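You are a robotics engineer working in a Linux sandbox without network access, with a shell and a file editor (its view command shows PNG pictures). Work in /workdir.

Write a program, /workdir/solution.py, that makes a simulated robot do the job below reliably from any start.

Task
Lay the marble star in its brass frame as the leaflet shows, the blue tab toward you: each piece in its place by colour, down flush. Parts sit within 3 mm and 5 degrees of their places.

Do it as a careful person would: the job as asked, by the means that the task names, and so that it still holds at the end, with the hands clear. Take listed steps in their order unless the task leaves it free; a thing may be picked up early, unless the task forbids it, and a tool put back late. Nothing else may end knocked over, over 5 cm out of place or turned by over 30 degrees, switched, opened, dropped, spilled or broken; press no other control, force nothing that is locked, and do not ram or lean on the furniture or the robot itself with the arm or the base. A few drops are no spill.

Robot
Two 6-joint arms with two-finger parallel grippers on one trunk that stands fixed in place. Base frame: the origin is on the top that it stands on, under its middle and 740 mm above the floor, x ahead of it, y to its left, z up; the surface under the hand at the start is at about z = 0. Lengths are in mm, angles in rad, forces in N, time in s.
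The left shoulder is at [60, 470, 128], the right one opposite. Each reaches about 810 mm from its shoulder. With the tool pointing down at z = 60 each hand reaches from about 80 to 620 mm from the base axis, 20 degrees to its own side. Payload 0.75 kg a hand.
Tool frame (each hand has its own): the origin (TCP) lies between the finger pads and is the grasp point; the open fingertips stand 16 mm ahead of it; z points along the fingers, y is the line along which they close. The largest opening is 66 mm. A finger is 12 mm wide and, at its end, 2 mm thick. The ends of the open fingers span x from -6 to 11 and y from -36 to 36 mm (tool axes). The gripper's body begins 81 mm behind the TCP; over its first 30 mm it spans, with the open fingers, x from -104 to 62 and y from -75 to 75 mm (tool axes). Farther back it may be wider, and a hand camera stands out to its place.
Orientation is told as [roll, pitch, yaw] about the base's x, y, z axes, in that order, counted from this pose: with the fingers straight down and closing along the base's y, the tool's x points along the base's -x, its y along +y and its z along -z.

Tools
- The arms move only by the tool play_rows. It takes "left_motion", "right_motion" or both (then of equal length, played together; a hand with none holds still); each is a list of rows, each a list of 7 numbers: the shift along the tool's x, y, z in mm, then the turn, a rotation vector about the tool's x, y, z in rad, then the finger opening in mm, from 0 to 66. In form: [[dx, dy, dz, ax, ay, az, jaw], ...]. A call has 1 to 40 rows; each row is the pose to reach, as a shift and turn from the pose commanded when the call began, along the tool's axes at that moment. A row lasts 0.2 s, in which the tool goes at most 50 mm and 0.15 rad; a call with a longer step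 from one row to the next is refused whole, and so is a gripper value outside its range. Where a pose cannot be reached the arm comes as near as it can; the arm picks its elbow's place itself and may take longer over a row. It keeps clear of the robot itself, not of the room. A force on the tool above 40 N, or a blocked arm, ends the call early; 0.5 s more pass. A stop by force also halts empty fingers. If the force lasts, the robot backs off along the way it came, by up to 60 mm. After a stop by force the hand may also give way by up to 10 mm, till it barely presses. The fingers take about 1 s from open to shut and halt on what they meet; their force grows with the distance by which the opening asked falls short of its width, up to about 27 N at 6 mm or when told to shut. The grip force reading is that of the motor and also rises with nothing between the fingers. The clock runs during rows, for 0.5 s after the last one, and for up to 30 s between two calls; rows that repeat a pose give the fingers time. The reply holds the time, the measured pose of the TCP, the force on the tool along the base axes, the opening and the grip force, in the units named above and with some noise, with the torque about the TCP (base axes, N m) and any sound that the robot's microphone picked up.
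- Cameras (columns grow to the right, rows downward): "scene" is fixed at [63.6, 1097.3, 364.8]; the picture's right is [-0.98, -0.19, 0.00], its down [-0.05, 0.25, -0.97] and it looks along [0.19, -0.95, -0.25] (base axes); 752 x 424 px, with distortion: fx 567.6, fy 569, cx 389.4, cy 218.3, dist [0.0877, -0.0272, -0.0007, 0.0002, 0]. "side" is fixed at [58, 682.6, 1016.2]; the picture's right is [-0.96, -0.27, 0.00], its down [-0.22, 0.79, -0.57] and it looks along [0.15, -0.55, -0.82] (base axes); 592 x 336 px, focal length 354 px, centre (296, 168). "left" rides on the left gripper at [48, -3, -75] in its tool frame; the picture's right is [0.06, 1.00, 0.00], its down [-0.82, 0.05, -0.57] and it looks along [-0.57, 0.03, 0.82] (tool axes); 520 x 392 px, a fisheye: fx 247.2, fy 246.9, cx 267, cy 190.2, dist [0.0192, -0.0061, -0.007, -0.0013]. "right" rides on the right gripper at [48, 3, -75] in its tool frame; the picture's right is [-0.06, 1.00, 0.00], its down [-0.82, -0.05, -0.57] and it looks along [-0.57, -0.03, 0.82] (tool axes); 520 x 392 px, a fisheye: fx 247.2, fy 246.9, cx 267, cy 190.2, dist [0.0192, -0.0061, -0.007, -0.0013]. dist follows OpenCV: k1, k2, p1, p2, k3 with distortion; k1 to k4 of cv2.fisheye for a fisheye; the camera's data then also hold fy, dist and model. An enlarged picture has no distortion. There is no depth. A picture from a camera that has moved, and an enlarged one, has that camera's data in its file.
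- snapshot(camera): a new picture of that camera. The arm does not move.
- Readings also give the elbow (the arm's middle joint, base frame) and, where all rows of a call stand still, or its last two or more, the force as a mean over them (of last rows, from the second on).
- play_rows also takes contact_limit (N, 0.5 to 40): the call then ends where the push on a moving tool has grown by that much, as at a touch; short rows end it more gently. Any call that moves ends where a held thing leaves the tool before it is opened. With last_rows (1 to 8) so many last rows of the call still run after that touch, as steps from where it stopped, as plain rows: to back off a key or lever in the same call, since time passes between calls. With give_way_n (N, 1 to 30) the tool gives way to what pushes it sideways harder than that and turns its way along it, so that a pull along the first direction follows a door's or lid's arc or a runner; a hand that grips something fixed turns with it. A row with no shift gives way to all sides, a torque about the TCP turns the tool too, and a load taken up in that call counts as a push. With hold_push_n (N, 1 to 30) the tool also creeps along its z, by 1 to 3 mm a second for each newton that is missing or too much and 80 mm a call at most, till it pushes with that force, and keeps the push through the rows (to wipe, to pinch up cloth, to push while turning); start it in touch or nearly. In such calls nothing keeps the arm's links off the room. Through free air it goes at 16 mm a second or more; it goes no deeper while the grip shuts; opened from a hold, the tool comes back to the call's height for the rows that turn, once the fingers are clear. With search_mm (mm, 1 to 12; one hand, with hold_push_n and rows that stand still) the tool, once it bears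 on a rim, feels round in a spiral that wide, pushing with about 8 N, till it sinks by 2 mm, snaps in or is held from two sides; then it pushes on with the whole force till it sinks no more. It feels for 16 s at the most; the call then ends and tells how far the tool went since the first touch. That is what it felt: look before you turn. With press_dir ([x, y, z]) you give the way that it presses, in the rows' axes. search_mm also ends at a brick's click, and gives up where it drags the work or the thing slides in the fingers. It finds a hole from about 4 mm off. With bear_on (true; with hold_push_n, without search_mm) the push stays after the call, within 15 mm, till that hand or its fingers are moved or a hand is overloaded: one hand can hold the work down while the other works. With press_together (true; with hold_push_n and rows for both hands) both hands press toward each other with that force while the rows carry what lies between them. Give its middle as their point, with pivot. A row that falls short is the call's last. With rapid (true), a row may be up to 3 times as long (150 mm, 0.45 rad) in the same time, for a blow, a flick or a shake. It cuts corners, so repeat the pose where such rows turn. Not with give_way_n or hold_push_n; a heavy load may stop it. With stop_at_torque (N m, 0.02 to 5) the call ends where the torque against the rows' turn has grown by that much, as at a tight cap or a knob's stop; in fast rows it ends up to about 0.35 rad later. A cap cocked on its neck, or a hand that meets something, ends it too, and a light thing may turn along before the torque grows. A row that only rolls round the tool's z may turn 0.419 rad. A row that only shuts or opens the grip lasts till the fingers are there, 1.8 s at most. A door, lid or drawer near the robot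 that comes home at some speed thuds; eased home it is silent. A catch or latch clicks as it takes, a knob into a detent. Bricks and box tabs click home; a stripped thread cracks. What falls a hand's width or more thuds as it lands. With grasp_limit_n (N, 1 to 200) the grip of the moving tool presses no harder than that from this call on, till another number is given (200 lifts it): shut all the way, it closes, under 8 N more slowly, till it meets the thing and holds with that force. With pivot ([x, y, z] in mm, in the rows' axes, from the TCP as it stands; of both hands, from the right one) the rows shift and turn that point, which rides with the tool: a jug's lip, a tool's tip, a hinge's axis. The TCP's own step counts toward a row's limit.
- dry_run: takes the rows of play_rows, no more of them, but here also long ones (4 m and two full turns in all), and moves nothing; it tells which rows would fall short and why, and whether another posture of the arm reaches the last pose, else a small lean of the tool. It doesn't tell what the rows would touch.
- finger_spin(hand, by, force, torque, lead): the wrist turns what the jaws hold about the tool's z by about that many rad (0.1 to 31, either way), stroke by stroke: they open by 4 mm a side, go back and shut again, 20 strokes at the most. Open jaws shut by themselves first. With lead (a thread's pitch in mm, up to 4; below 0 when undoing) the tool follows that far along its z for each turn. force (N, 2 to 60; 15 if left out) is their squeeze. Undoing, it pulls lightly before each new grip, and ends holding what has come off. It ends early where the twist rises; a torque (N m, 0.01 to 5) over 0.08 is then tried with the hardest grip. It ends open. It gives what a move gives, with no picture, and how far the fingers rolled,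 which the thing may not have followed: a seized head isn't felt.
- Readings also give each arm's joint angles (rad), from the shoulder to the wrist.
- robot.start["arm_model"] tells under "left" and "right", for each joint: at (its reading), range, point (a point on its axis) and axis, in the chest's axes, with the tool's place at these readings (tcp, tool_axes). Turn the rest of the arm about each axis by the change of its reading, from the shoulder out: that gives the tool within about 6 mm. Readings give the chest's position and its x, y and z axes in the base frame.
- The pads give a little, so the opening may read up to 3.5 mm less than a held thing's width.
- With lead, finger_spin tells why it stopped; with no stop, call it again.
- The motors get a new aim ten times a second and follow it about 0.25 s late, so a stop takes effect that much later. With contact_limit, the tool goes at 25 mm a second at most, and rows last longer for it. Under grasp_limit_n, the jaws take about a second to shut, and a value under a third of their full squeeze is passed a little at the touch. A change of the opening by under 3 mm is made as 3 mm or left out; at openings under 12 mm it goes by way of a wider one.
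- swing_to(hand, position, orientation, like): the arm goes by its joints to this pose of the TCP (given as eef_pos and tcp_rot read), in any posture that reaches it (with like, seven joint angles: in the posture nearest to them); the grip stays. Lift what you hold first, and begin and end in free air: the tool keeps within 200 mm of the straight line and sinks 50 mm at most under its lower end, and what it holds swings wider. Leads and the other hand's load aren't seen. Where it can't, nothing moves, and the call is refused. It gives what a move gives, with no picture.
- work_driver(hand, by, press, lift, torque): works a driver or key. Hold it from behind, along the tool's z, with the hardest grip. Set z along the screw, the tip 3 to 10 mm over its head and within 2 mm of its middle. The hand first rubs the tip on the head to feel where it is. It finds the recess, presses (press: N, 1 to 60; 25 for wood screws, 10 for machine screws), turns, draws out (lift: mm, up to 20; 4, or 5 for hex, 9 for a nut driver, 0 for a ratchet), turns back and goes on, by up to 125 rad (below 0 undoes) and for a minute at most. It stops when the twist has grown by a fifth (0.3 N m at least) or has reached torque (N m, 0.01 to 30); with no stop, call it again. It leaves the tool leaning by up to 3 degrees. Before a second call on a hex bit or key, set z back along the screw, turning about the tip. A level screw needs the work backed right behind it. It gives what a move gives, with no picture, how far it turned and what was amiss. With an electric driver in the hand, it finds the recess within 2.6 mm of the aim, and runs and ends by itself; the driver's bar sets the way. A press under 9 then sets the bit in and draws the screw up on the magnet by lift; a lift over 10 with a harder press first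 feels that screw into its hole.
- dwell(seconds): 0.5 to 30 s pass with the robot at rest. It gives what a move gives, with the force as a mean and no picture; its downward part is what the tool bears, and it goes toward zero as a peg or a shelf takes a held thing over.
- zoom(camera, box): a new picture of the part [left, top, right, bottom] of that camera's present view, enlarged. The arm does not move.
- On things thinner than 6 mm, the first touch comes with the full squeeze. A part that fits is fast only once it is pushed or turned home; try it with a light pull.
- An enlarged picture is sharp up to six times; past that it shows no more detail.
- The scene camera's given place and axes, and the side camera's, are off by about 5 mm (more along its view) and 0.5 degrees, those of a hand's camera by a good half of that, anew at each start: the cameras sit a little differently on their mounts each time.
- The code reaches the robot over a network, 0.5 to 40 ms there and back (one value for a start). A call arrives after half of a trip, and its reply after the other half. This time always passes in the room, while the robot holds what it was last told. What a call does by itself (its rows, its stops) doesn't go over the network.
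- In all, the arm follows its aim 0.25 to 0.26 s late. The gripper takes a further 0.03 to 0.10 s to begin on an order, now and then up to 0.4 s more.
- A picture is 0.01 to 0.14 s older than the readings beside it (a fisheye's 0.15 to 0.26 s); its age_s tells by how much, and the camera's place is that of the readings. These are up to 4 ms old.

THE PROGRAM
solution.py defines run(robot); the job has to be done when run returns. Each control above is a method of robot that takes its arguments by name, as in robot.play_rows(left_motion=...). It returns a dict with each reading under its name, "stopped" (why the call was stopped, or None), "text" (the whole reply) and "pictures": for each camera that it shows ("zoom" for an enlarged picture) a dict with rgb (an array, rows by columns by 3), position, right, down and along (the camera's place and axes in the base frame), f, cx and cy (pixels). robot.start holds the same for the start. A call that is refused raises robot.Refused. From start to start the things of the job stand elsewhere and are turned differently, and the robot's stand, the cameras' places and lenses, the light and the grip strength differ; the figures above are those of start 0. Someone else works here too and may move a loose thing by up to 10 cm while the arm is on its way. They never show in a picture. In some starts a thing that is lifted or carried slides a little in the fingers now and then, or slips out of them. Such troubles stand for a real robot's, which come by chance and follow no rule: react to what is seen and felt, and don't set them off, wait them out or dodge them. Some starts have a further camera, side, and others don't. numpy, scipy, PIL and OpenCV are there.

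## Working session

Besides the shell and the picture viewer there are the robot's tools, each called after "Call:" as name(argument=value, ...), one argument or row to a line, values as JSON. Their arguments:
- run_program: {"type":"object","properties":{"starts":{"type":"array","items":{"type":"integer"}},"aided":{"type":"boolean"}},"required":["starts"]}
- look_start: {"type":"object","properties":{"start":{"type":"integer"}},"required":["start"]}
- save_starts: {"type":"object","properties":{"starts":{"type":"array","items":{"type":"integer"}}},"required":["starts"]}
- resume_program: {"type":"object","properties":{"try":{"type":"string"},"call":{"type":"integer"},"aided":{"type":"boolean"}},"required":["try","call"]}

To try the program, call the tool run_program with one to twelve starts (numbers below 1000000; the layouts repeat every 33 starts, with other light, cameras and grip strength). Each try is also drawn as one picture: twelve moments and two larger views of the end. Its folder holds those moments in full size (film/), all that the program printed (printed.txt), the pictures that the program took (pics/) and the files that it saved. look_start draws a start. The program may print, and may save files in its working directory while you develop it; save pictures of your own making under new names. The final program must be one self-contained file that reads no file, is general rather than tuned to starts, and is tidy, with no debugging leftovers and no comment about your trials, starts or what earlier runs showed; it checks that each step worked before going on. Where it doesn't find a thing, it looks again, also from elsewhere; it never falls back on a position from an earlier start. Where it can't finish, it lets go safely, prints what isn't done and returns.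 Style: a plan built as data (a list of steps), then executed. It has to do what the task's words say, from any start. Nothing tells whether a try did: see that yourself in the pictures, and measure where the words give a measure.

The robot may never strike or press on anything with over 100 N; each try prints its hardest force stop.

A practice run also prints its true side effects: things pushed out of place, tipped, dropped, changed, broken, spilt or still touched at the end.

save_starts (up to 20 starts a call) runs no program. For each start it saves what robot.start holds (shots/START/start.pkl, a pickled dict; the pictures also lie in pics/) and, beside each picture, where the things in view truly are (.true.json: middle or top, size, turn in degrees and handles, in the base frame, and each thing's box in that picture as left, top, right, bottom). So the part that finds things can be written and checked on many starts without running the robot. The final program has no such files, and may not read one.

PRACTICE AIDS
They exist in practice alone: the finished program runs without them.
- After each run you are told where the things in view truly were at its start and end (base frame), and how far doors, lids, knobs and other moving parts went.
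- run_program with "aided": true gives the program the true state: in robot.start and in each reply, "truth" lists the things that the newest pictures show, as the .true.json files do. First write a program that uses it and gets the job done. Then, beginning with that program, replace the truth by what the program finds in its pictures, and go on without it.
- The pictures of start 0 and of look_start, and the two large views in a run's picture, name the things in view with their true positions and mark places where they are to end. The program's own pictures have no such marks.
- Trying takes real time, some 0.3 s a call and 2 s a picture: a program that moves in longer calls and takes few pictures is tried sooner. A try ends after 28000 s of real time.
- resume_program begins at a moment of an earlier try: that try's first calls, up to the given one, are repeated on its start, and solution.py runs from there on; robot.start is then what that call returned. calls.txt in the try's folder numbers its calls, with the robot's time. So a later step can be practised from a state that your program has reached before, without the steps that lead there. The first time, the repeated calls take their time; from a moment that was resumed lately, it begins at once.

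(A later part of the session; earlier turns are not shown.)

```bash
cd /workdir && cat src/6_job*
```

```text
# ---------------------------------------------------------------- the job

# Poses of the left hand (x, y, z, yaw, pitch); the right hand's are their mirror images.
PARK = (320, 470, 280, 0, 0)
SURVEY = [(520, 440, 290, 0, -0.1), (520, 270, 300, 0, -0.3), (460, 360, 280, 0, 0.15), (390, 380, 280, 0, 0.35),
          (290, 300, 280, 0, 0.35), (190, 260, 280, 0, 0.35), (170, 130, 260, 0, 0.2), (300, 80, 220, 0, 0.35)]
SECOND_SURVEY = [(260, 60, 200, -1.2, 0), (130, 170, 200, -1.6, 0), (200, 250, 220, -2.4, 0),
                 (320, 230, 200, -1.5, 0), (320, 380, 220, 1.5, 0), (420, 300, 240, -0.8, 0),
                 (520, 440, 240, 0.3, -0.2), (400, 520, 230, 0.8, 0)]
# The same, but from the middle of the frame.
FRAME_LOOKS = [(0, 40, 130, -1.9, 0), (-60, 0, 90, -0.5, 0), (0, 70, 80, 0.9, 0), (30, 90, 100, -1.2, 0),
               (-70, -30, 140, 0.3, 0.15)]
LEAFLET_LOOKS = [(10, 70, 230, -0.3, -0.9), (-30, 110, 250, -0.4, -0.85), (-20, 20, 200, -0.1, -0.7)]

# Heights of a piece's underside above the flush level on its way into the pocket.
HOVER, BRINK, CAUGHT, DEEP = 10.0, -1.5, -6.8, -8.5
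LEAST_BITE, MOST_BITE = 2.5, 11.0        # how far the fingertips may reach down the sides of a piece that is laid
SAFE_Z = 125.0          # of the hand, above a piece that lies nobody knows how
ACTIONS = 30            # at most, for one step
ROUNDS = 3              # at most, of laying what is missing and looking the star over


class Failure(Exception):
    """The job cannot be finished."""


@dataclass
class Step:
    colour: str
    pocket: Cell

    def __str__(self):
        return f"{self.colour} {self.pocket.shape.name} at {np.degrees(self.pocket.bearing):.0f} degrees"


class Job:
    def __init__(self, robot):
        self.arms = [Arm(robot, hand) for hand in ("left", "right")]
        self.scene = Scene(self.arms)
        self.planner = Planner(self.arms, self.scene)
        self.arm = None             # the arm that is away from its parking place
        self.held = None            # the piece in its hand, with its pose in the tool's axes
        self.grip = None            # the grip by which it was taken
        self.lost = []              # pieces that are not where they were, each as it was last known
        self.pattern = {}           # the colour that belongs in each pocket
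        self.frame_moved = False

    # -------- moving about

    def station(self, arm, entry, origin=(0, 0)):
        """The pose for an entry of the tables above."""
        x, y, z, yaw, pitch = entry
        return arm.within_reach(tool_pose(origin[0] + x, origin[1] + y * arm.side, z, yaw * arm.side, pitch))

    def rise(self, arm, z):
        if arm.tool[2, 3] < z - 5:
            arm.move(arm.within_reach(raised(arm.tool, z - arm.tool[2, 3])))

    def travel(self, arm, goal):
        if self.arm not in (None, arm):
            self.park()
        self.arm = arm
        if self.held is None and arm.jaw == 0:
            arm.grip(OPEN)
        self.rise(arm, TRAVEL_Z)
        if self.held is None:
            arm.jaw = OPEN
        arm.move(*self.planner.way(arm, goal, self.held), stride=30 if self.held else 42)

    def park(self):
        if self.arm:
            self.travel(self.arm, self.station(self.arm, PARK))
            self.arm = None

    def shoot(self, arm, entry, origin=(0, 0)):
        with suppress(Mishap):
            self.travel(arm, self.station(arm, entry, origin))
        return arm.shoot()

    # -------- getting to know the table

    def prepare(self):
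        """Calibrate, find the frame, the leaflet and the pieces, and return the plan."""
        for arm in self.arms:
            arm.take_command()
            self.rise(arm, PARK[2])
            self.travel(arm, self.station(arm, PARK))
            self.arm = None
        survey, sightings, leaflet = [], [], None
        for arm in self.arms:
            shots = [self.shoot(arm, entry) for entry in SURVEY]
            arm.learn_camera(shots)
            self.sight_frame(arm, shots, sightings)
            leaflet = leaflet or self.study_leaflet(arm)
            self.measure_frame(arm, sightings)
            survey += shots
        if leaflet is None:
            raise Failure("the leaflet could not be read")
        shot, (order, self.pattern) = leaflet
        self.locate_leaflet(shot.view())
        seen = [piece for shot in survey for piece in self.scene.pieces_in(shot.view())]
        for piece in sorted(seen, key=lambda piece: piece.merit):
            self.scene.note(piece)
        pockets = sorted(POCKETS, key=lambda cell: -max(
            np.linalg.norm((self.scene.frame @ cell.pose)[:3, 3] - arm.chain.shoulder) for arm in self.arms))
        return [Step(colour, cell) for colour in order for cell in pockets if self.pattern[cell] == colour]

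    def sight_frame(self, arm, shots, sightings):
        for shot in chain(shots[::-1], (self.shoot(arm, entry) for entry in SECOND_SURVEY)):
            view = shot.view()
            frame = find_frame(view, {})
            if frame is not None:
                sightings.append(Sighting(arm, shot.q, inverse(view.camera) @ frame))
                self.scene.frame = calibrate(sightings)
                return
        raise Failure("the frame was not found")

    def measure_frame(self, arm, sightings):
        """Calibrate the arm by looking at the frame from several sides."""
        for entry in FRAME_LOOKS:
            view = self.shoot(arm, entry, self.scene.frame[:2, 3]).view()
            fit = fit_frame(view, self.scene.frame, {}, (12, 8, 6, 4, 2, 2), (8, 8, 8, 0.04, 0.04, 0.04))
            if fit.support > 0.75 and fit.count > 100:
                sightings.append(Sighting(arm, arm.q, inverse(view.camera) @ fit.pose))
                self.scene.frame = calibrate(sightings)
        if sum(sighting.arm is arm for sighting in sightings) < 3:
            raise Failure(f"the {arm.hand} arm could not be calibrated")

    def locate_leaflet(self, view):
        sheet = find_leaflet(view, self.scene.frame)
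        if sheet is not None:
            self.scene.sheet = sheet
        return sheet is not None

    def study_leaflet(self, arm):
        """A shot of the leaflet with what it says, or None."""
        for entry in LEAFLET_LOOKS:
            shot = self.shoot(arm, entry, self.scene.frame[:2, 3])
            reading = self.locate_leaflet(shot.view()) and read_leaflet(shot.view(), self.scene.sheet)
            if reading:
                return shot, reading
        return None

    def look_round(self, point):
        """Slanting views of the table round a point, from three sides."""
        arms = sorted(self.arms, key=lambda arm: np.linalg.norm((point - arm.chain.shoulder)[:2]))
        if self.arm:
            self.rise(self.arm, SAFE_Z)
        for swing in (0, 1.8, -1.8):
            for arm, share, slant, distance in product(arms, (1, 0.7, 0.4), (0.6, 0.4, 0.8, 0.2), (220, 280, 350)):
                sight = flat(*point[:2], 25, arms[0].bearing(point) + share * swing) @ pose(turn([0, -slant, 0]))
                tool = sight @ tool_pose(0, 0, distance, 0, 0.3) @ flat(*-arm.mount[:3, 3])
                if tool[2, 3] > 110 and arm.reaches(tool) and self.scene.clearance(apply(tool, hand_points(OPEN))) > 15:
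                    with suppress(Mishap):
                        self.travel(arm, tool)
                    yield arm.look()
                    break

    def look_about(self, point):
        """Views round a point, then round the frame, then all over the table."""
        yield from self.look_round(point)
        yield from self.look_round(self.scene.frame[:3, 3])
        for table, arm in product((SURVEY, SECOND_SURVEY), self.arms):
            for entry in table:
                yield self.shoot(arm, entry).view()

    def find_frame_again(self):
        for view in self.look_about(self.scene.frame[:3, 3]):
            frame = find_frame(view, self.scene.laid)
            if frame is not None:
                self.scene.frame, self.frame_moved = flat(*frame[:2, 3], FLUSH_Z, yaw_of(frame)), False
                return
        raise Failure("the frame was not found")

    def search(self, lost):
        """Find a lost piece; return it, and whether it lies flat on the table."""
        examined, finds = [], []
        for view in self.look_about(lost.place):
            point = self.scene.clue(view, lost.colour)
            if point is None or any(np.linalg.norm(point - other) < 25 for other in examined):
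                continue
            examined.append(point)
            views = list(self.look_round(point))
            seen = [piece for view in views for piece in self.scene.newcomers(view, lost.colour)]
            for a, b in combinations(seen, 2):
                if np.linalg.norm(a.place - b.place) < 4:
                    return a, True
            if len(views) < 2:
                continue
            traces = [(view, self.scene.trace(view, lost.colour)) for view in views]
            seats = self.scene.seats(lost.shape).values()
            found = Piece(lost.colour, *locate(lost.shape, traces, point, self.scene.ground, seats))
            if found.merit > 0.1 and self.scene.may_hold_piece(found.place):
                finds.append(found)
                if found.merit > 0.22:
                    break
        if not finds:
            raise Failure(f"a {lost.colour} piece cannot be found")
        return max(finds, key=lambda found: found.merit), False

    # -------- handling a piece

    def unaccounted(self, colour):
        """Whether there is a piece of the colour that is neither laid, nor loose, nor known to be lost."""
        known = [*self.scene.laid.values(), *(piece.colour for piece in self.scene.loose + self.lost)]
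        return known.count(colour) < list(self.pattern.values()).count(colour)

    def approach(self, route):
        """Go above the route's piece and make sure that it is still there."""
        arm, piece, before = route.arm, route.piece, list(self.scene.loose)
        self.travel(arm, overhead(piece.pose) @ route.grip)
        self.scene.review(arm.look(), piece)
        for other in before:
            if other not in self.scene.loose and self.unaccounted(other.colour):
                self.lost.append(other)
        if piece not in self.scene.loose:
            raise Mishap("the piece is no longer where it was")
        if self.planner.strain(arm, piece, route.grip, piece, slack=2) == np.inf:
            raise Mishap("the piece cannot be taken that way")

    def draw(self, route):
        """Press the shut fingertips on the route's piece and draw it to its target."""
        arm, piece, touch = route.arm, route.piece, route.grip
        arm.jaw = 0.0
        arm.move(raised(piece.pose, 10) @ touch, stride=8)
        arm.move(raised(piece.pose, -2) @ touch, raised(route.target, -2) @ touch, stride=5, push=7)
        piece.pose = route.target
        self.rise(arm, TRAVEL_Z)

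    def pick(self, route):
        arm, piece, grip = route.arm, route.piece, route.grip
        with self.planner.attempt(piece.pose @ grip):
            self.approach(route)
            arm.jaw = opening_for(piece.shape)
            arm.move(raised(piece.pose, 16) @ grip)
            fit = fit_piece(arm.look(), piece.shape, piece.pose, [3, 3, 2, 0.005, 0.005, 0.05])
            if fit.support < 0.6:
                self.approach(route)
                raise Mishap("the piece does not show between the fingers")
            piece.pose = fit.pose
            arm.home_in(piece.pose @ grip)
            arm.grip(0)
            if abs(arm.gap - piece.shape.width) > 3:
                raise Mishap("the fingers missed the piece")
        self.scene.loose.remove(piece)
        self.lift(route)

    def lift(self, route):
        arm, piece = route.arm, route.piece
        self.held, self.grip, arm.load = Piece(piece.colour, inverse(arm.tool) @ piece.pose), route.grip, 0.1
        self.rise(arm, (overhead(piece.pose) @ route.grip)[2, 3])

    def sight_held(self, view):
        """Measure how the piece sits between the fingers and leave it out of the view; tell if it was seen."""
        held, tool = self.held, self.arm.tool
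        fit = fit_held(view, held.shape, tool @ PADS, inverse(self.grip @ PADS), tool @ held.pose)
        if fit.support > 0.55:
            held.pose = inverse(tool) @ fit.pose
            view.hidden |= view.mask(Piece(held.colour, fit.pose).corners, 4)
        return fit.support > 0.55

    def bite(self):
        """How far the fingertips reach below the top of the held piece."""
        return -apply(inverse(self.held.pose), hand_points(self.held.shape.width)[:6])[:, 2].min()

    def release(self, spare):
        """Open the fingers by so much, and return the piece where it then was."""
        arm, held = self.arm, self.held
        arm.load = 0.0
        arm.grip(min(OPEN, arm.gap + spare))
        self.held = None
        return Piece(held.colour, arm.tool @ held.pose)

    def put_down(self, spot):
        arm, grip = self.arm, inverse(self.held.pose)
        self.travel(arm, overhead(spot) @ grip)
        arm.move(raised(spot, 1) @ grip, stride=12)
        if tilt_of(spot) < 0.05 and self.scene.bare(spot[:3, 3]):
            self.scene.note(Piece(self.release(12).colour, spot))
        else:
            self.lost.append(self.release(OPEN))
        self.rise(arm, TRAVEL_Z)

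    def sight_pockets(self, view, frame):
        """The frame's pose as this view shows it."""
        fit = fit_frame(view, frame, self.scene.laid)
        if fit.support < 0.8:
            wider = fit_frame(view, frame, self.scene.laid, (14, 10, 6, 4, 2, 2), (8, 8, 5, 0.03, 0.03, 0.03))
            fit = max(fit, wider, key=lambda fit: fit.merit)
        if fit.support < 0.6 or fit.count < 25:
            self.frame_moved = True
            raise Mishap("the frame does not show as it should")
        return fit.pose

    def insert(self, target):
        """Steer the held piece by eye till the pocket's strips have caught it; return the frame as last seen."""
        arm, held, frame = self.arm, self.held, self.scene.frame
        target = inverse(frame) @ target
        foot = at_height(held.shape.outline, -THICK)
        if not self.sight_held(arm.look()) or not LEAST_BITE < self.bite() < MOST_BITE:
            raise Mishap("the piece does not sit well in the fingers")
        self.travel(arm, overhead(frame @ target) @ inverse(held.pose))
        height, waited, eased = HOVER, 0, 0
        for _ in range(20):
            arm.settle(raised(frame @ target, THICK + height) @ inverse(held.pose), free=height >= BRINK)
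            view = arm.look()
            if not self.sight_held(view):
                raise Mishap("the piece sits askew in the fingers")
            frame = self.sight_pockets(view, frame)
            corners = apply(inverse(frame @ target) @ arm.tool @ held.pose, foot)
            miss, level = -depth_in(held.shape.outline, corners).min(), corners[:, 2].mean()
            lowest = self.bite() - THICK        # the level at which the fingertips would enter the joints
            deep = np.clip(lowest + 2.5, DEEP, CAUGHT + (0.5 if eased else -0.7))
            if height < BRINK and level < CAUGHT + min(eased, 1.2) and corners[:, 2].max() < STRIP_TOP - 1:
                if level > lowest + 0.7 or eased == 4:
                    return frame
                height, eased = min(height + deep - level, BRINK - 1), eased + 1
            elif self.bite() > MOST_BITE or tilt_of(held.pose @ self.grip) > 0.2:
                raise Mishap("the piece has shifted too far in the fingers")
            elif height == HOVER:
                height = BRINK if miss < 3.5 else HOVER
            elif height == BRINK:
                height, waited = (deep, 0) if miss < 0.8 + 0.25 * waited else (BRINK, waited + 1)
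            elif height > deep - 4.5 and np.ptp(corners[:, 2]) < 5:
                height += min(0.7 * (deep - level), -0.5)
            else:
                height = BRINK
        raise Mishap("the piece does not go into its pocket")

    def is_flush(self, pocket, frame):
        """Whether the piece under the hand lies flush; if it may not, it is pressed home and its height is felt."""
        arm = self.arm
        view = arm.look()
        frame = self.sight_pockets(view, frame)
        home = frame @ pocket.pose
        fit = fit_piece(view, pocket.shape, home, [1, 1, 5, 0.05, 0.05, 0.02])
        seat = inverse(home) @ fit.pose
        if fit.support > 0.7 and abs(seat[2, 3]) < 1.8 and tilt_of(seat) < 0.06:
            return True
        touch = flat(*(home[:3, 3] - fingertip(arm.tool))) @ arm.tool
        arm.grip(0)
        arm.move(raised(touch, 12), raised(touch, -2), stride=6, push=8)
        frame = self.sight_pockets(arm.look(), frame)
        height = apply(inverse(frame), fingertip(arm.tool))[2]
        self.rise(arm, TRAVEL_Z)
        return abs(height) < 2

    def book(self, piece, pocket, frame):
        """Count the lost piece as laid in the pocket if it lies flush there."""
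        self.scene.laid[pocket] = piece.colour
        flush = False
        try:
            flush = self.is_flush(pocket, frame)
        finally:
            if flush:
                self.lost.remove(piece)
            else:
                del self.scene.laid[pocket]
        return flush

    def visit(self, piece, pocket):
        """Go close above the pocket, and book the lost piece if it lies flush there."""
        home = Piece(piece.colour, self.scene.frame @ pocket.pose)
        route = self.planner.route([home], [home.pose], ALL_LEANS)
        if route:
            self.travel(route.arm, overhead(home.pose) @ route.grip)
            route.arm.move(raised(home.pose, 40) @ route.grip)
            self.book(piece, pocket, self.scene.frame)

    # -------- a step of the plan

    def free_hand(self):
        """After a mishap: put down what the hand still holds, or note it as lost."""
        arm = self.arm
        arm.grip(0)
        if arm.gap > THICK / 2:
            self.rise(arm, TRAVEL_Z)
            self.put_down(self.planner.resting_place(arm, self.held))
        else:
            self.lost.append(self.release(0))

    def retrieve(self, lost):
        """Find a lost piece and, unless it lies well, do one thing toward getting it flat on the table."""
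        found, level = self.search(lost)
        if level:
            self.lost.remove(lost)
            self.scene.note(found)
            return
        lost.pose, lost.tries = found.pose, lost.tries + 1
        pocket = self.scene.pocket_of(lost)
        if lost.tries % 2 and pocket and self.pattern[pocket] == lost.colour:
            self.visit(lost, pocket)
        elif lost.tries % 3 and (route := self.planner.rescue(lost)):
            self.seize(route)
        elif route := self.planner.nudge(lost, 0.6 * np.sin(2 * lost.tries - 2)):
            self.travel(route.arm, raised(route.piece.pose, 60) @ route.grip)
            self.draw(route)

    def seize(self, route):
        """Take up a stray piece."""
        arm, tool = route.arm, route.piece.pose @ route.grip
        self.travel(arm, arm.within_reach(raised(tool, 70)))
        arm.jaw = opening_for(route.piece.shape)
        arm.move(tool @ flat(0, 0, -25))
        arm.move(tool @ flat(0, 0, -4), stride=7)
        arm.settle(tool, 12, free=False)
        arm.grip(0)
        if arm.gap < THICK - 4:
            raise Mishap("the fingers missed the piece")
        self.lost.remove(route.piece)
        self.lift(route)

    def advance(self, step):
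        """Lay a piece for the step or, if all are awkward to get at, move one to a better place."""
        pieces = self.scene.coloured(step.colour)
        targets = turns(self.scene.frame @ step.pocket.pose, step.pocket.shape)
        if not pieces:
            self.lost.append(Piece(step.colour, targets[0]))
        elif route := self.planner.route(pieces, targets, FINE_LEANS):
            self.pick(route)
            with self.planner.attempt(route.target @ route.grip):
                frame = self.insert(route.target)
            self.lost.append(self.release(12))
            self.arm.jaw = OPEN
            self.arm.move(self.arm.within_reach(raised(self.arm.tool, 35)))
            if not self.book(self.lost[-1], step.pocket, frame):
                raise Mishap("the piece does not lie flush")
        elif route := self.planner.relay(pieces, targets):
            self.pick(route)
            self.put_down(route.target)
        elif route := self.planner.slide(pieces):
            with self.planner.attempt(route.piece.pose @ route.grip):
                self.approach(route)
                self.draw(route)
        elif self.planner.shunned:
            self.planner.shunned.clear()
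        else:
            raise Failure(f"no {step.colour} piece can be brought to its pocket")

    def lay(self, step):
        for _ in range(ACTIONS):
            try:
                if self.held:
                    self.free_hand()
                elif self.frame_moved:
                    self.find_frame_again()
                elif self.lost:
                    self.retrieve(self.lost[-1])
                elif step.pocket not in self.scene.laid:
                    self.advance(step)
                else:
                    return
            except Mishap as mishap:
                print(f"{step}: {mishap}")
        raise Failure(f"the {step} could not be laid")

    # -------- the whole plan

    def inspect(self):
        """Look the star over, and look closely at each pocket that does not show its colour."""
        doubted = dict(self.scene.laid)
        for view in self.look_round(self.scene.frame[:3, 3]):
            frame = fit_frame(view, self.scene.frame, self.scene.laid).pose
            doubted = {pocket: colour for pocket, colour in doubted.items()
                       if coverage(view, Piece(colour, frame @ pocket.pose)) < 0.95}
            if not doubted:
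                return
        for pocket, colour in doubted.items():
            del self.scene.laid[pocket]
            self.lost.append(Piece(colour, self.scene.frame @ pocket.pose))
            with suppress(Mishap):
                self.visit(self.lost[-1], pocket)

    def execute(self, plan):
        for _ in range(ROUNDS):
            for step in plan:
                self.lay(step)
            self.inspect()
            if len(self.scene.laid) == len(plan):
                return

    def withdraw(self):
        """Put down what is held and bring the hands clear."""
        for _ in range(3):
            with suppress(Mishap, self.arms[0].robot.Refused):
                if self.held:
                    self.free_hand()
                self.park()
                return


def run(robot):
    job, plan = Job(robot), []
    try:
        plan = job.prepare()
        job.execute(plan)
    except (Failure, Mishap, robot.Refused) as trouble:
        print(f"Stopped: {trouble}")
    job.withdraw()
    undone = [str(step) for step in plan if step.pocket not in job.scene.laid]
    print("The star is laid." if plan and not undone else "Not done: " + (", ".join(undone) or "the whole star"))
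```

```bash
cd /workdir && cat src/5_scene*
```

```text
# ---------------------------------------------------------------- the table and the ways across it

BITE = 7.0              # how far the fingertips reach down the sides of a piece
SPARE = 14.0            # how much wider than a piece the fingers come down
CARRY = 54.0            # height of a piece's underside on its way
TRAVEL_Z = CARRY + THICK - BITE + TIP_Z
PADS = flat(PAD_X, 0, TIP_Z - BITE / 2)


def tool_pose(x, y, z, yaw=0.0, pitch=0.0):
    return flat(x, y, z, yaw) @ pose(turn([0, pitch, 0]) @ DOWN)


def hand_points(gap):
    """Points round the fingers and, with a margin, round the gripper's body and the wrist, in the tool's axes."""
    y = gap / 2
    boxes = [(-2, 9, y, 16), (-2, 9, y + 2, 16), (-4, 11, y + 4, 8), (-7, 15, y + 11, -5), (-16, 28, y + 38, -26),
             (-38, 42, 88, -55), (-38, 42, 88, -105), (-80, 70, 35, -62), (-130, 70, 35, -78), (-130, 70, 35, -125),
             (-45, 45, 45, -170), (-45, 45, 45, -225)]
    return np.array([[x, side * wide, z] for back, front, wide, z in boxes
                     for x in (back, (back + front) / 2, front) for side in (-1, 1)]
                    + [[x, 0, z] for back, front, _, z in boxes[7:] for x in (back, front)])


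def fingertip(tool):
    """The lowest point of the shut fingers."""
    return min(apply(tool, hand_points(0)[:6]), key=lambda point: point[2])


def grip_on(shape, side, lean):
    """The tool's pose, in a piece's axes, that takes it by a pair of its sides."""
    n = normals(shape.outline)[side]
    return tool_pose(0, 0, 4 * abs(lean) - BITE, np.arctan2(n[1], n[0]) - np.pi / 2, lean) @ flat(-PAD_X, 0, -TIP_Z)


def touch_on(yaw, lean=0.0, cant=0.0):
    """The tool's pose, in a piece's axes, that sets the shut fingertips on its top."""
    return tool_pose(0, 0, 5 * abs(lean), yaw, lean) @ pose(turn([cant, 0, 0])) @ flat(-PAD_X, 0, -TIP_Z)


def opening_for(shape):
    return min(OPEN, shape.width + SPARE)


def overhead(T):
    """A piece's pose, lifted to where it is carried."""
    return raised(T, max(12, CARRY + THICK - T[2, 3]))


class Scene:
    """What stands on the table, as far as it has been seen."""

    def __init__(self, arms):
        self.frame = self.sheet = None
        self.laid, self.loose = {}, []
        self.posts = [(0, 0, 52, 58), (0, 0, 36, 105), (-12, 0, 32, 190), (-45, 0, 40, 330)]    # x, y, radius, top
        for arm in arms:
            x, y, _ = arm.chain.shoulder
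            self.posts += [(x, y, 106, 22), (x, y, 68, 78), (x, y, 88, 115), (x, y, 74, 220), (x - 130, y, 70, 70)]

    def fixture_distance(self, X):
        """At most how far the points are from the robot's stand, the frame and the leaflet."""
        posts = list(self.posts)
        if self.frame is not None:
            posts += [(*self.frame[:2, 3], FRAME_RADIUS, FLUSH_Z), (*apply(self.frame, TAB)[:2], 28, 16)]
        distances = [np.maximum(np.hypot(X[..., 0] - x, X[..., 1] - y) - radius, X[..., 2] - top)
                     for x, y, radius, top in posts]
        if self.sheet is not None:
            u, v, out = np.moveaxis(apply(inverse(self.sheet), X), -1, 0)
            distances.append(np.max([abs(u) - SHEET[2, 0] - 6, v - SHEET[2, 1] - 6, out], 0))
        return np.min(distances, 0)

    def clearance(self, X, but=None):
        """The least distance of the points from everything but one piece."""
        pieces = [piece.distance(X).min() for piece in self.loose if piece is not but]
        return min(X[:, 2].min(), self.fixture_distance(X).min(), *pieces)

    def bare(self, X):
        return (self.fixture_distance(X * [1, 1, 0]) > 0) & (abs(X[..., 1]) < 640) & (abs(X[..., 0] - 330) < 370)

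    def framed(self, X):
        return np.linalg.norm(X[..., :2] - self.frame[:2, 3], axis=-1) < FRAME_RADIUS + 1

    def may_hold_piece(self, X):
        return self.bare(X) | self.framed(X) | (np.linalg.norm(X - apply(self.frame, TAB), axis=-1) < 45)

    def hide_fixtures(self, view):
        ring = np.stack([np.cos(np.arange(12) * np.pi / 6), np.sin(np.arange(12) * np.pi / 6)], 1)
        bodies = [np.concatenate([at_height([x, y] + radius * ring, z) for z in (0, top)])
                  for x, y, radius, top in self.posts if top < 110]
        bodies += [apply(self.sheet, at_height(SHEET / 5 + [u, v], 0))
                   for u in np.arange(-2, 3) * SHEET[2, 0] * 0.4 for v in np.arange(5) * SHEET[2, 1] / 5]
        for body in bodies:
            if apply(inverse(view.camera), body)[:, 2].min() > 20:
                view.hidden |= view.mask(body)

    def pieces_in(self, view):
        self.hide_fixtures(view)
        return find_pieces(view, self.bare)

    def trace(self, view, colour):
        """An image that is 1 where the colour shows but no known piece lies, 0 where in doubt, and else -1."""
        self.hide_fixtures(view)
        rgb = cv2.blur(view.rgb, (3, 3))
        matching, tint = colour_tests(rgb)[colour], np.log((rgb[..., 2] + 1) / (rgb[..., 0] + 1))
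        floors, doubt = np.zeros_like(view.hidden), np.zeros_like(view.hidden)
        for cell in POCKETS:
            if self.laid.get(cell, colour) == colour:
                area = view.mask(apply(self.frame, at_height(cell.polygon, 0)), 2)
                (doubt if cell in self.laid else floors)[area > 0] = 1
        for piece in self.coloured(colour):
            doubt |= view.mask(piece.corners, 4)
        trace, grey = np.where(matching, 1.0 - doubt, -1.0), matching & (floors > 0) & (view.hidden == 0)
        if colour == "black" and grey.any():        # an empty pocket's floor is grey too, but of a warmer tint
            trace[grey & (tint < np.median(tint[grey]) + 0.035)] = -0.4
        return cv2.blur(trace.astype(np.float32) * (1 - view.hidden), (3, 3))

    def ground(self, X):
        """The height of what lies under the points, and that of the frame's strips where they are over the frame."""
        local = apply(inverse(self.frame), X)
        framed = depth_in(FRAME_RADIUS * OCTAGON, local) > 0
        floor = FLUSH_Z * framed
        for cell in POCKETS:
            if cell not in self.laid:
                depth = depth_in(cell.polygon, local)
                sunk = FLUSH_Z + np.where(depth > STRIP_HALF, -THICK, STRIP_TOP)
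                floor = np.where(depth > -1.5, np.minimum(floor, sunk), floor)
        for piece in self.loose:
            floor = np.where(piece.distance(X * [1, 1, 0] + UP) < 0, THICK, floor)
        return floor, (FLUSH_Z + STRIP_TOP) * framed

    def newcomers(self, view, colour):
        """The pieces of the colour that seem to lie flat on the table where none is known."""
        return [seen for seen in self.pieces_in(view) if seen.colour == colour
                and all(np.linalg.norm(seen.place - piece.place) > 24 for piece in self.coloured(colour))]

    def clue(self, view, colour):
        """Where the view shows a patch of the colour that no known piece accounts for, or None."""
        for piece in self.newcomers(view, colour):
            return piece.place
        trace, top = self.trace(view, colour), TopView(view, 25)
        shows = sample(trace, view.pixels(top.points)) * top.seen
        ring = top.stencil([70 * OCTAGON], 0, 70) - top.stencil([55 * OCTAGON], 0, 70)
        score = top.mean(shows, top.stencil([13 * OCTAGON], 0, 14)) - 2 * top.mean(shows > 0, ring)
        score *= self.may_hold_piece(top.points)
        return top.points.reshape(-1, 3)[score.argmax()] if score.max() > 0.4 else None

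    def seats(self, shape):
        """The empty pockets for the shape, each with its pose."""
        return {cell: self.frame @ cell.pose for cell in POCKETS if cell.shape is shape and cell not in self.laid}

    def pocket_of(self, piece):
        """The empty pocket in which the piece seems to lie more or less flush, or None."""
        return next((cell for cell, seat in self.seats(piece.shape).items()
                     if any(alike(T, seat, 11, 0.4) for T in turns(piece.pose, piece.shape))), None)

    def coloured(self, colour):
        return [piece for piece in self.loose if piece.colour == colour]

    def note(self, seen):
        """Keep a sighting of a piece in place of earlier ones at that spot; return its record."""
        there = [piece for piece in self.loose if np.linalg.norm(piece.place - seen.place) < 24]
        record = next((piece for piece in there if piece.colour == seen.colour), seen)
        record.pose = min(turns(seen.pose, seen.shape), key=lambda T: abs(yaw_of(inverse(record.pose) @ T)))
        self.loose = [piece for piece in self.loose if piece not in there] + [record]
        return record

    def review(self, view, wanted=None):
        """Bring the records up to date: note the pieces that show, and forget those that should but do not."""
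        confirmed = [self.note(piece) for piece in self.pieces_in(view)]
        for piece in list(self.loose):
            if piece not in confirmed and (piece is wanted or in_plain_view(view, piece)):
                fit = fit_piece(view, piece.shape, piece.pose, [8, 8, 3, 0.005, 0.005, 0.15], 10)
                if fit.count > 20 and fit.support > (0.7 if stands_out(view, Piece(piece.colour, fit.pose)) else 0.85):
                    piece.pose = fit.pose
                else:
                    self.loose.remove(piece)

    def free_spots(self, near):
        """Places on the table with room for a piece and the fingers round it, the nearest first."""
        grid = at_height(np.mgrid[60:520:15, -400:401:15].reshape(2, -1).T, 0)
        room = self.fixture_distance(grid)
        for piece in self.loose:
            room = np.minimum(room, -depth_in(piece.shape.outline, apply(inverse(piece.pose), grid)))
        cost = np.linalg.norm(grid[:, :2] - near, axis=1) + 4 * np.maximum(0, 62 - room)
        return [grid[k, :2] for k in np.argsort(cost) if room[k] > 48]


@dataclass
class Route:
    """A way for one arm to bring a piece to a target pose."""
    cost: float
    arm: Arm
    piece: Piece
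    grip: np.ndarray
    target: np.ndarray


class Planner:
    def __init__(self, arms, scene):
        self.arms, self.scene = arms, scene
        self.shunned = []           # tool poses at which taking or laying a piece has failed

    @contextmanager
    def attempt(self, tool):
        try:
            yield
        except Mishap:
            self.shunned.append(tool)
            raise

    def strain(self, arm, piece, grip, but=None, slack=0, above=-np.inf):
        """How awkward it is to hold a piece at its pose; infinite if it cannot be done."""
        ends = [piece.pose @ grip, overhead(piece.pose) @ grip]
        reach = max(arm.reach_for(T) for T in ends)
        if reach > MAX_REACH - 3 + 2 * slack:
            return np.inf
        failures = sum(alike(ends[0], T) for T in self.shunned)
        if self.scene.framed(piece.place):
            above = FLUSH_Z + 15
        elif failures > 1:
            return np.inf
        points = np.concatenate([apply(T, hand_points(opening_for(piece.shape))) for T in ends])
        room = self.scene.clearance(points[points[:, 2] > above], but)
        if room < 1 - slack:
            return np.inf
        joints = [arm.joints_for(T) for T in ends]
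        if not all(arm.chain.allows(q, 0.12 - 0.03 * slack) for q in joints):
            return np.inf
        return max(0, reach - 570) / 15 + max(0, 9 - room) / 2 + 0.15 * joints[0][5] ** 2 + 2 * failures

    def route(self, pieces, targets, leans):
        """The easiest route for any of the pieces to any of the targets, or None."""
        best = Route(np.inf, None, None, None, None)
        for lean, arm, side in product(leans, self.arms, range(4)):
            grip, toll = grip_on(pieces[0].shape, side, lean), 4 * abs(lean)
            if toll >= best.cost:
                continue
            start, piece = min(((self.strain(arm, piece, grip, piece), piece) for piece in pieces), key=first)
            if toll + start >= best.cost:
                continue
            end, target = self.easiest(arm, piece, grip, targets)
            if toll + start + end < best.cost:
                best = Route(toll + start + end, arm, piece, grip, target)
        return best if best.arm else None

    def easiest(self, arm, piece, grip, targets):
        return min(((self.strain(arm, Piece(piece.colour, T), grip, piece), T) for T in targets), key=first)

    def relay(self, pieces, targets):
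        """A route to a spot on the table from which a piece can be brought to one of the targets."""
        shape, found = pieces[0].shape, []
        if all(self.strain(arm, piece, grip_on(shape, side, lean), piece) == np.inf
               for arm, piece, side, lean in product(self.arms, pieces, range(4), ALL_LEANS)):
            return None
        for x, y in self.scene.free_spots([130, 0])[:60]:
            for yaw in np.arange(0, shape.period, EIGHTH):
                spot = flat(x, y, THICK, yaw)
                onward = self.route([Piece(pieces[0].colour, spot)], targets, FINE_LEANS)
                route = onward and self.route(pieces, turns(spot, shape), ALL_LEANS)
                if route:
                    found.append((route.cost + onward.cost, route))
            if len(found) >= 8:
                break
        return min(found, key=first)[1] if found else None

    def slide(self, pieces):
        """A route along which the fingertips can draw a piece over the table to where it is easy to take."""
        starts = [Route(self.strain(arm, piece, touch, piece) + tilt_of(touch), arm, piece, touch, None)
                  for arm, piece, touch in product(self.arms, pieces, TOUCHES)]
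        starts = sorted((route for route in starts if route.cost < np.inf), key=cost_of)
        for route, length, heading in product(starts[:6], (45, 75, 110, 150), np.arange(16) * EIGHTH / 2):
            arm, piece = route.arm, route.piece
            path = [Piece(piece.colour, flat(s * np.cos(heading), s * np.sin(heading), 0) @ piece.pose)
                    for s in np.linspace(0, length, 7)]
            rooms = [self.scene.clearance(apply(moved.pose, piece.shape.rim), piece) for moved in path]
            if (min(rooms) > min(5, rooms[0] - 0.5) and path[-1].place[0] < max(450, piece.place[0])
                    and any(self.strain(arm, path[-1], grip_on(piece.shape, side, lean), piece) < 1.2
                            for side, lean in product(range(4), FINE_LEANS))
                    and all(self.strain(arm, moved, route.grip, piece) < route.cost + 2 for moved in path)):
                route.target = path[-1].pose
                return route
        return None

    def rescue(self, piece):
        """A route that takes a stray piece, however it lies, by two opposite faces; or None."""
        faces = [(n, piece.shape.width) for n in at_height(normals(piece.shape.outline), 0)]
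        shifts = at_height(np.mgrid[-15:16:5, -24:5:1.5].reshape(2, -1).T, 0)[:, [0, 2, 1]] - [PAD_X, 0, TIP_Z]
        options = []
        for (normal, width), lean in product(faces + [(UP, THICK), (-UP, THICK)], ALL_LEANS):
            y = piece.pose[:3, :3] @ normal
            if abs(y[2]) > 0.55:
                continue
            x = unit(np.cross(UP, y))
            axes = pose(np.stack([x, y, np.cross(x, y)], 1) @ turn([0, lean, 0]), piece.place)
            pads = np.array(list(product((-1, 2, 5, 8), (1 - width / 2, width / 2 - 1), np.arange(8.5, 16))))
            touching = piece.distance(apply(axes, shifts[:, None] + pads)).reshape(-1, 4, 2, 8) < 0
            hold = np.minimum(*np.moveaxis(touching.mean((1, 3)), 1, 0))
            sweep = np.concatenate([hand_points(gap)[:18] for gap in (width - 2, opening_for(piece.shape) + 2)])
            sweep = apply(axes, shifts[:, None] + sweep)
            room = (sweep[..., 2] - np.maximum(*self.scene.ground(sweep))).min(1)
            cost = 2 * tilt_of(axes) - 4 * np.sqrt(hold) + np.linalg.norm(shifts + [PAD_X, 0, TIP_Z], axis=1) / 25
            cost[(hold < 0.15) | (room < 0.5)] = np.inf
            options += [(cost[k], axes @ flat(*shifts[k])) for k in np.argsort(cost)[:3] if cost[k] < np.inf]
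        routes = [Route(cost + self.strain(arm, piece, inverse(piece.pose) @ tool, slack=2, above=FLUSH_Z + 15), arm,
                        piece, inverse(piece.pose) @ tool, None) for cost, tool in options for arm in self.arms]
        return min((route for route in routes if route.cost < np.inf), key=cost_of, default=None)

    def nudge(self, piece, twist):
        """A route along which the fingertips draw a stray piece off the frame's rim, out of a pocket, or over."""
        corners = piece.corners
        weights = np.exp(corners[:, 2] / 6)
        point = weights @ corners / weights.sum()
        while piece.distance(point) < 0:
            point = point + 0.5 * UP
        out = piece.place - self.scene.frame[:3, 3]
        uphill = -piece.pose[:3, 2] * [1, 1, 0]
        way = out if np.linalg.norm(out[:2]) > FRAME_RADIUS - 25 and tilt_of(piece.pose) < 1.2 else uphill
        if np.linalg.norm(out[:2]) > FRAME_RADIUS and way @ out < 0:
            way = -way
        start = Piece(piece.colour, flat(*point, np.arctan2(way[1], way[0]) + twist))
        routes = [Route(self.strain(arm, start, touch, slack=2, above=FLUSH_Z + 15) + tilt_of(touch), arm, start, touch,
                        start.pose @ flat(30, 0, 0)) for arm, touch in product(self.arms, TOUCHES)]
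        return min((route for route in routes if route.cost < np.inf), key=cost_of, default=None)

    def resting_place(self, arm, held):
        """The pose, as level as the hand allows, in which the arm can put down what it holds."""
        now, grip = arm.tool @ held.pose, inverse(held.pose)
        axis = unit(np.cross(now[:3, 2] * np.sign(now[2, 2]), UP))
        levellings = [turn(axis * angle) for angle in np.linspace(tilt_of(now), 0, 30)]
        levellings = [R for R in levellings if tilt_of(pose(R) @ arm.tool) < 0.65][::3] + [np.eye(3)]
        for R, (x, y), swing in product(levellings, self.scene.free_spots(now[:2, 3])[:40], (0, 0.7, -0.7, 1.4, -1.4)):
            spot = flat(x, y, 0, swing) @ pose(R @ now[:3, :3])
            spot = raised(spot, -Piece(held.colour, spot).corners[:, 2].min())
            if self.strain(arm, Piece(held.colour, spot), grip) < 3:
                return spot
        corners = Piece(held.colour, now).corners
        return raised(now, (np.maximum(*self.scene.ground(corners)) - corners[:, 2]).max())

    def way(self, arm, goal, held=None):
        """Poses through which the hand, with the piece in it, gets to the goal and touches nothing."""
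        points = hand_points(OPEN) if held is None else np.r_[hand_points(held.shape.width),
                                                              apply(held.pose, held.shape.corners)]
        start = arm.tool

        def at_hub(T, radius, z, inward):
            bearing = -0.8 * arm.side if inward else arm.bearing(T[:3, 3])
            p = apply(flat(*arm.chain.shoulder[:2], z, bearing), [radius, 0, 0])
            return flat(*p, bearing - arm.bearing(T[:3, 3])) @ pose(T[:3, :3])

        def room(way):
            poses = [T for a, b in zip([start] + way, way) for T in arm.line(a, b, 20)]
            if not all(140 < arm.reach_for(T) < MAX_REACH + 4 for T in poses):
                return -np.inf
            return self.scene.clearance(np.concatenate([apply(T, points) for T in poses]))

        low = max(start[2, 3], goal[2, 3])
        ways = [[goal]]
        for z in (low, low + 60, low + 160):
            ways += [[at_hub(T, radius, z, False), goal] for T in (start, goal) for radius in (400, 300)]
            ways += [[at_hub(start, radius, z, inward), at_hub(goal, radius, z, inward), goal]
                     for inward in (False, True) for radius in (330, 260, 400)]
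        enough = min(12, 0.7 * min(self.scene.clearance(apply(T, points)) for T in (start, goal)))
        return next((way for way in ways if room(way) > enough), None) or max(ways, key=room)


FINE_LEANS = (0, 0.3, -0.3)
ALL_LEANS = FINE_LEANS + (0.55, -0.55)
TOUCHES = [touch_on(*angles) for angles in
           product(np.arange(16) * EIGHTH / 2, (-0.7, -0.5, -0.25, 0, 0.25, 0.5), (-0.3, 0, 0.3))]


def first(entry):
    return entry[0]


def cost_of(route):
    return route.cost


def turns(T, shape):
    """The poses in which a piece covers the same place."""
    return [T @ flat(0, 0, 0, yaw) for yaw in np.arange(0, 2 * np.pi - 0.1, shape.period)]
```

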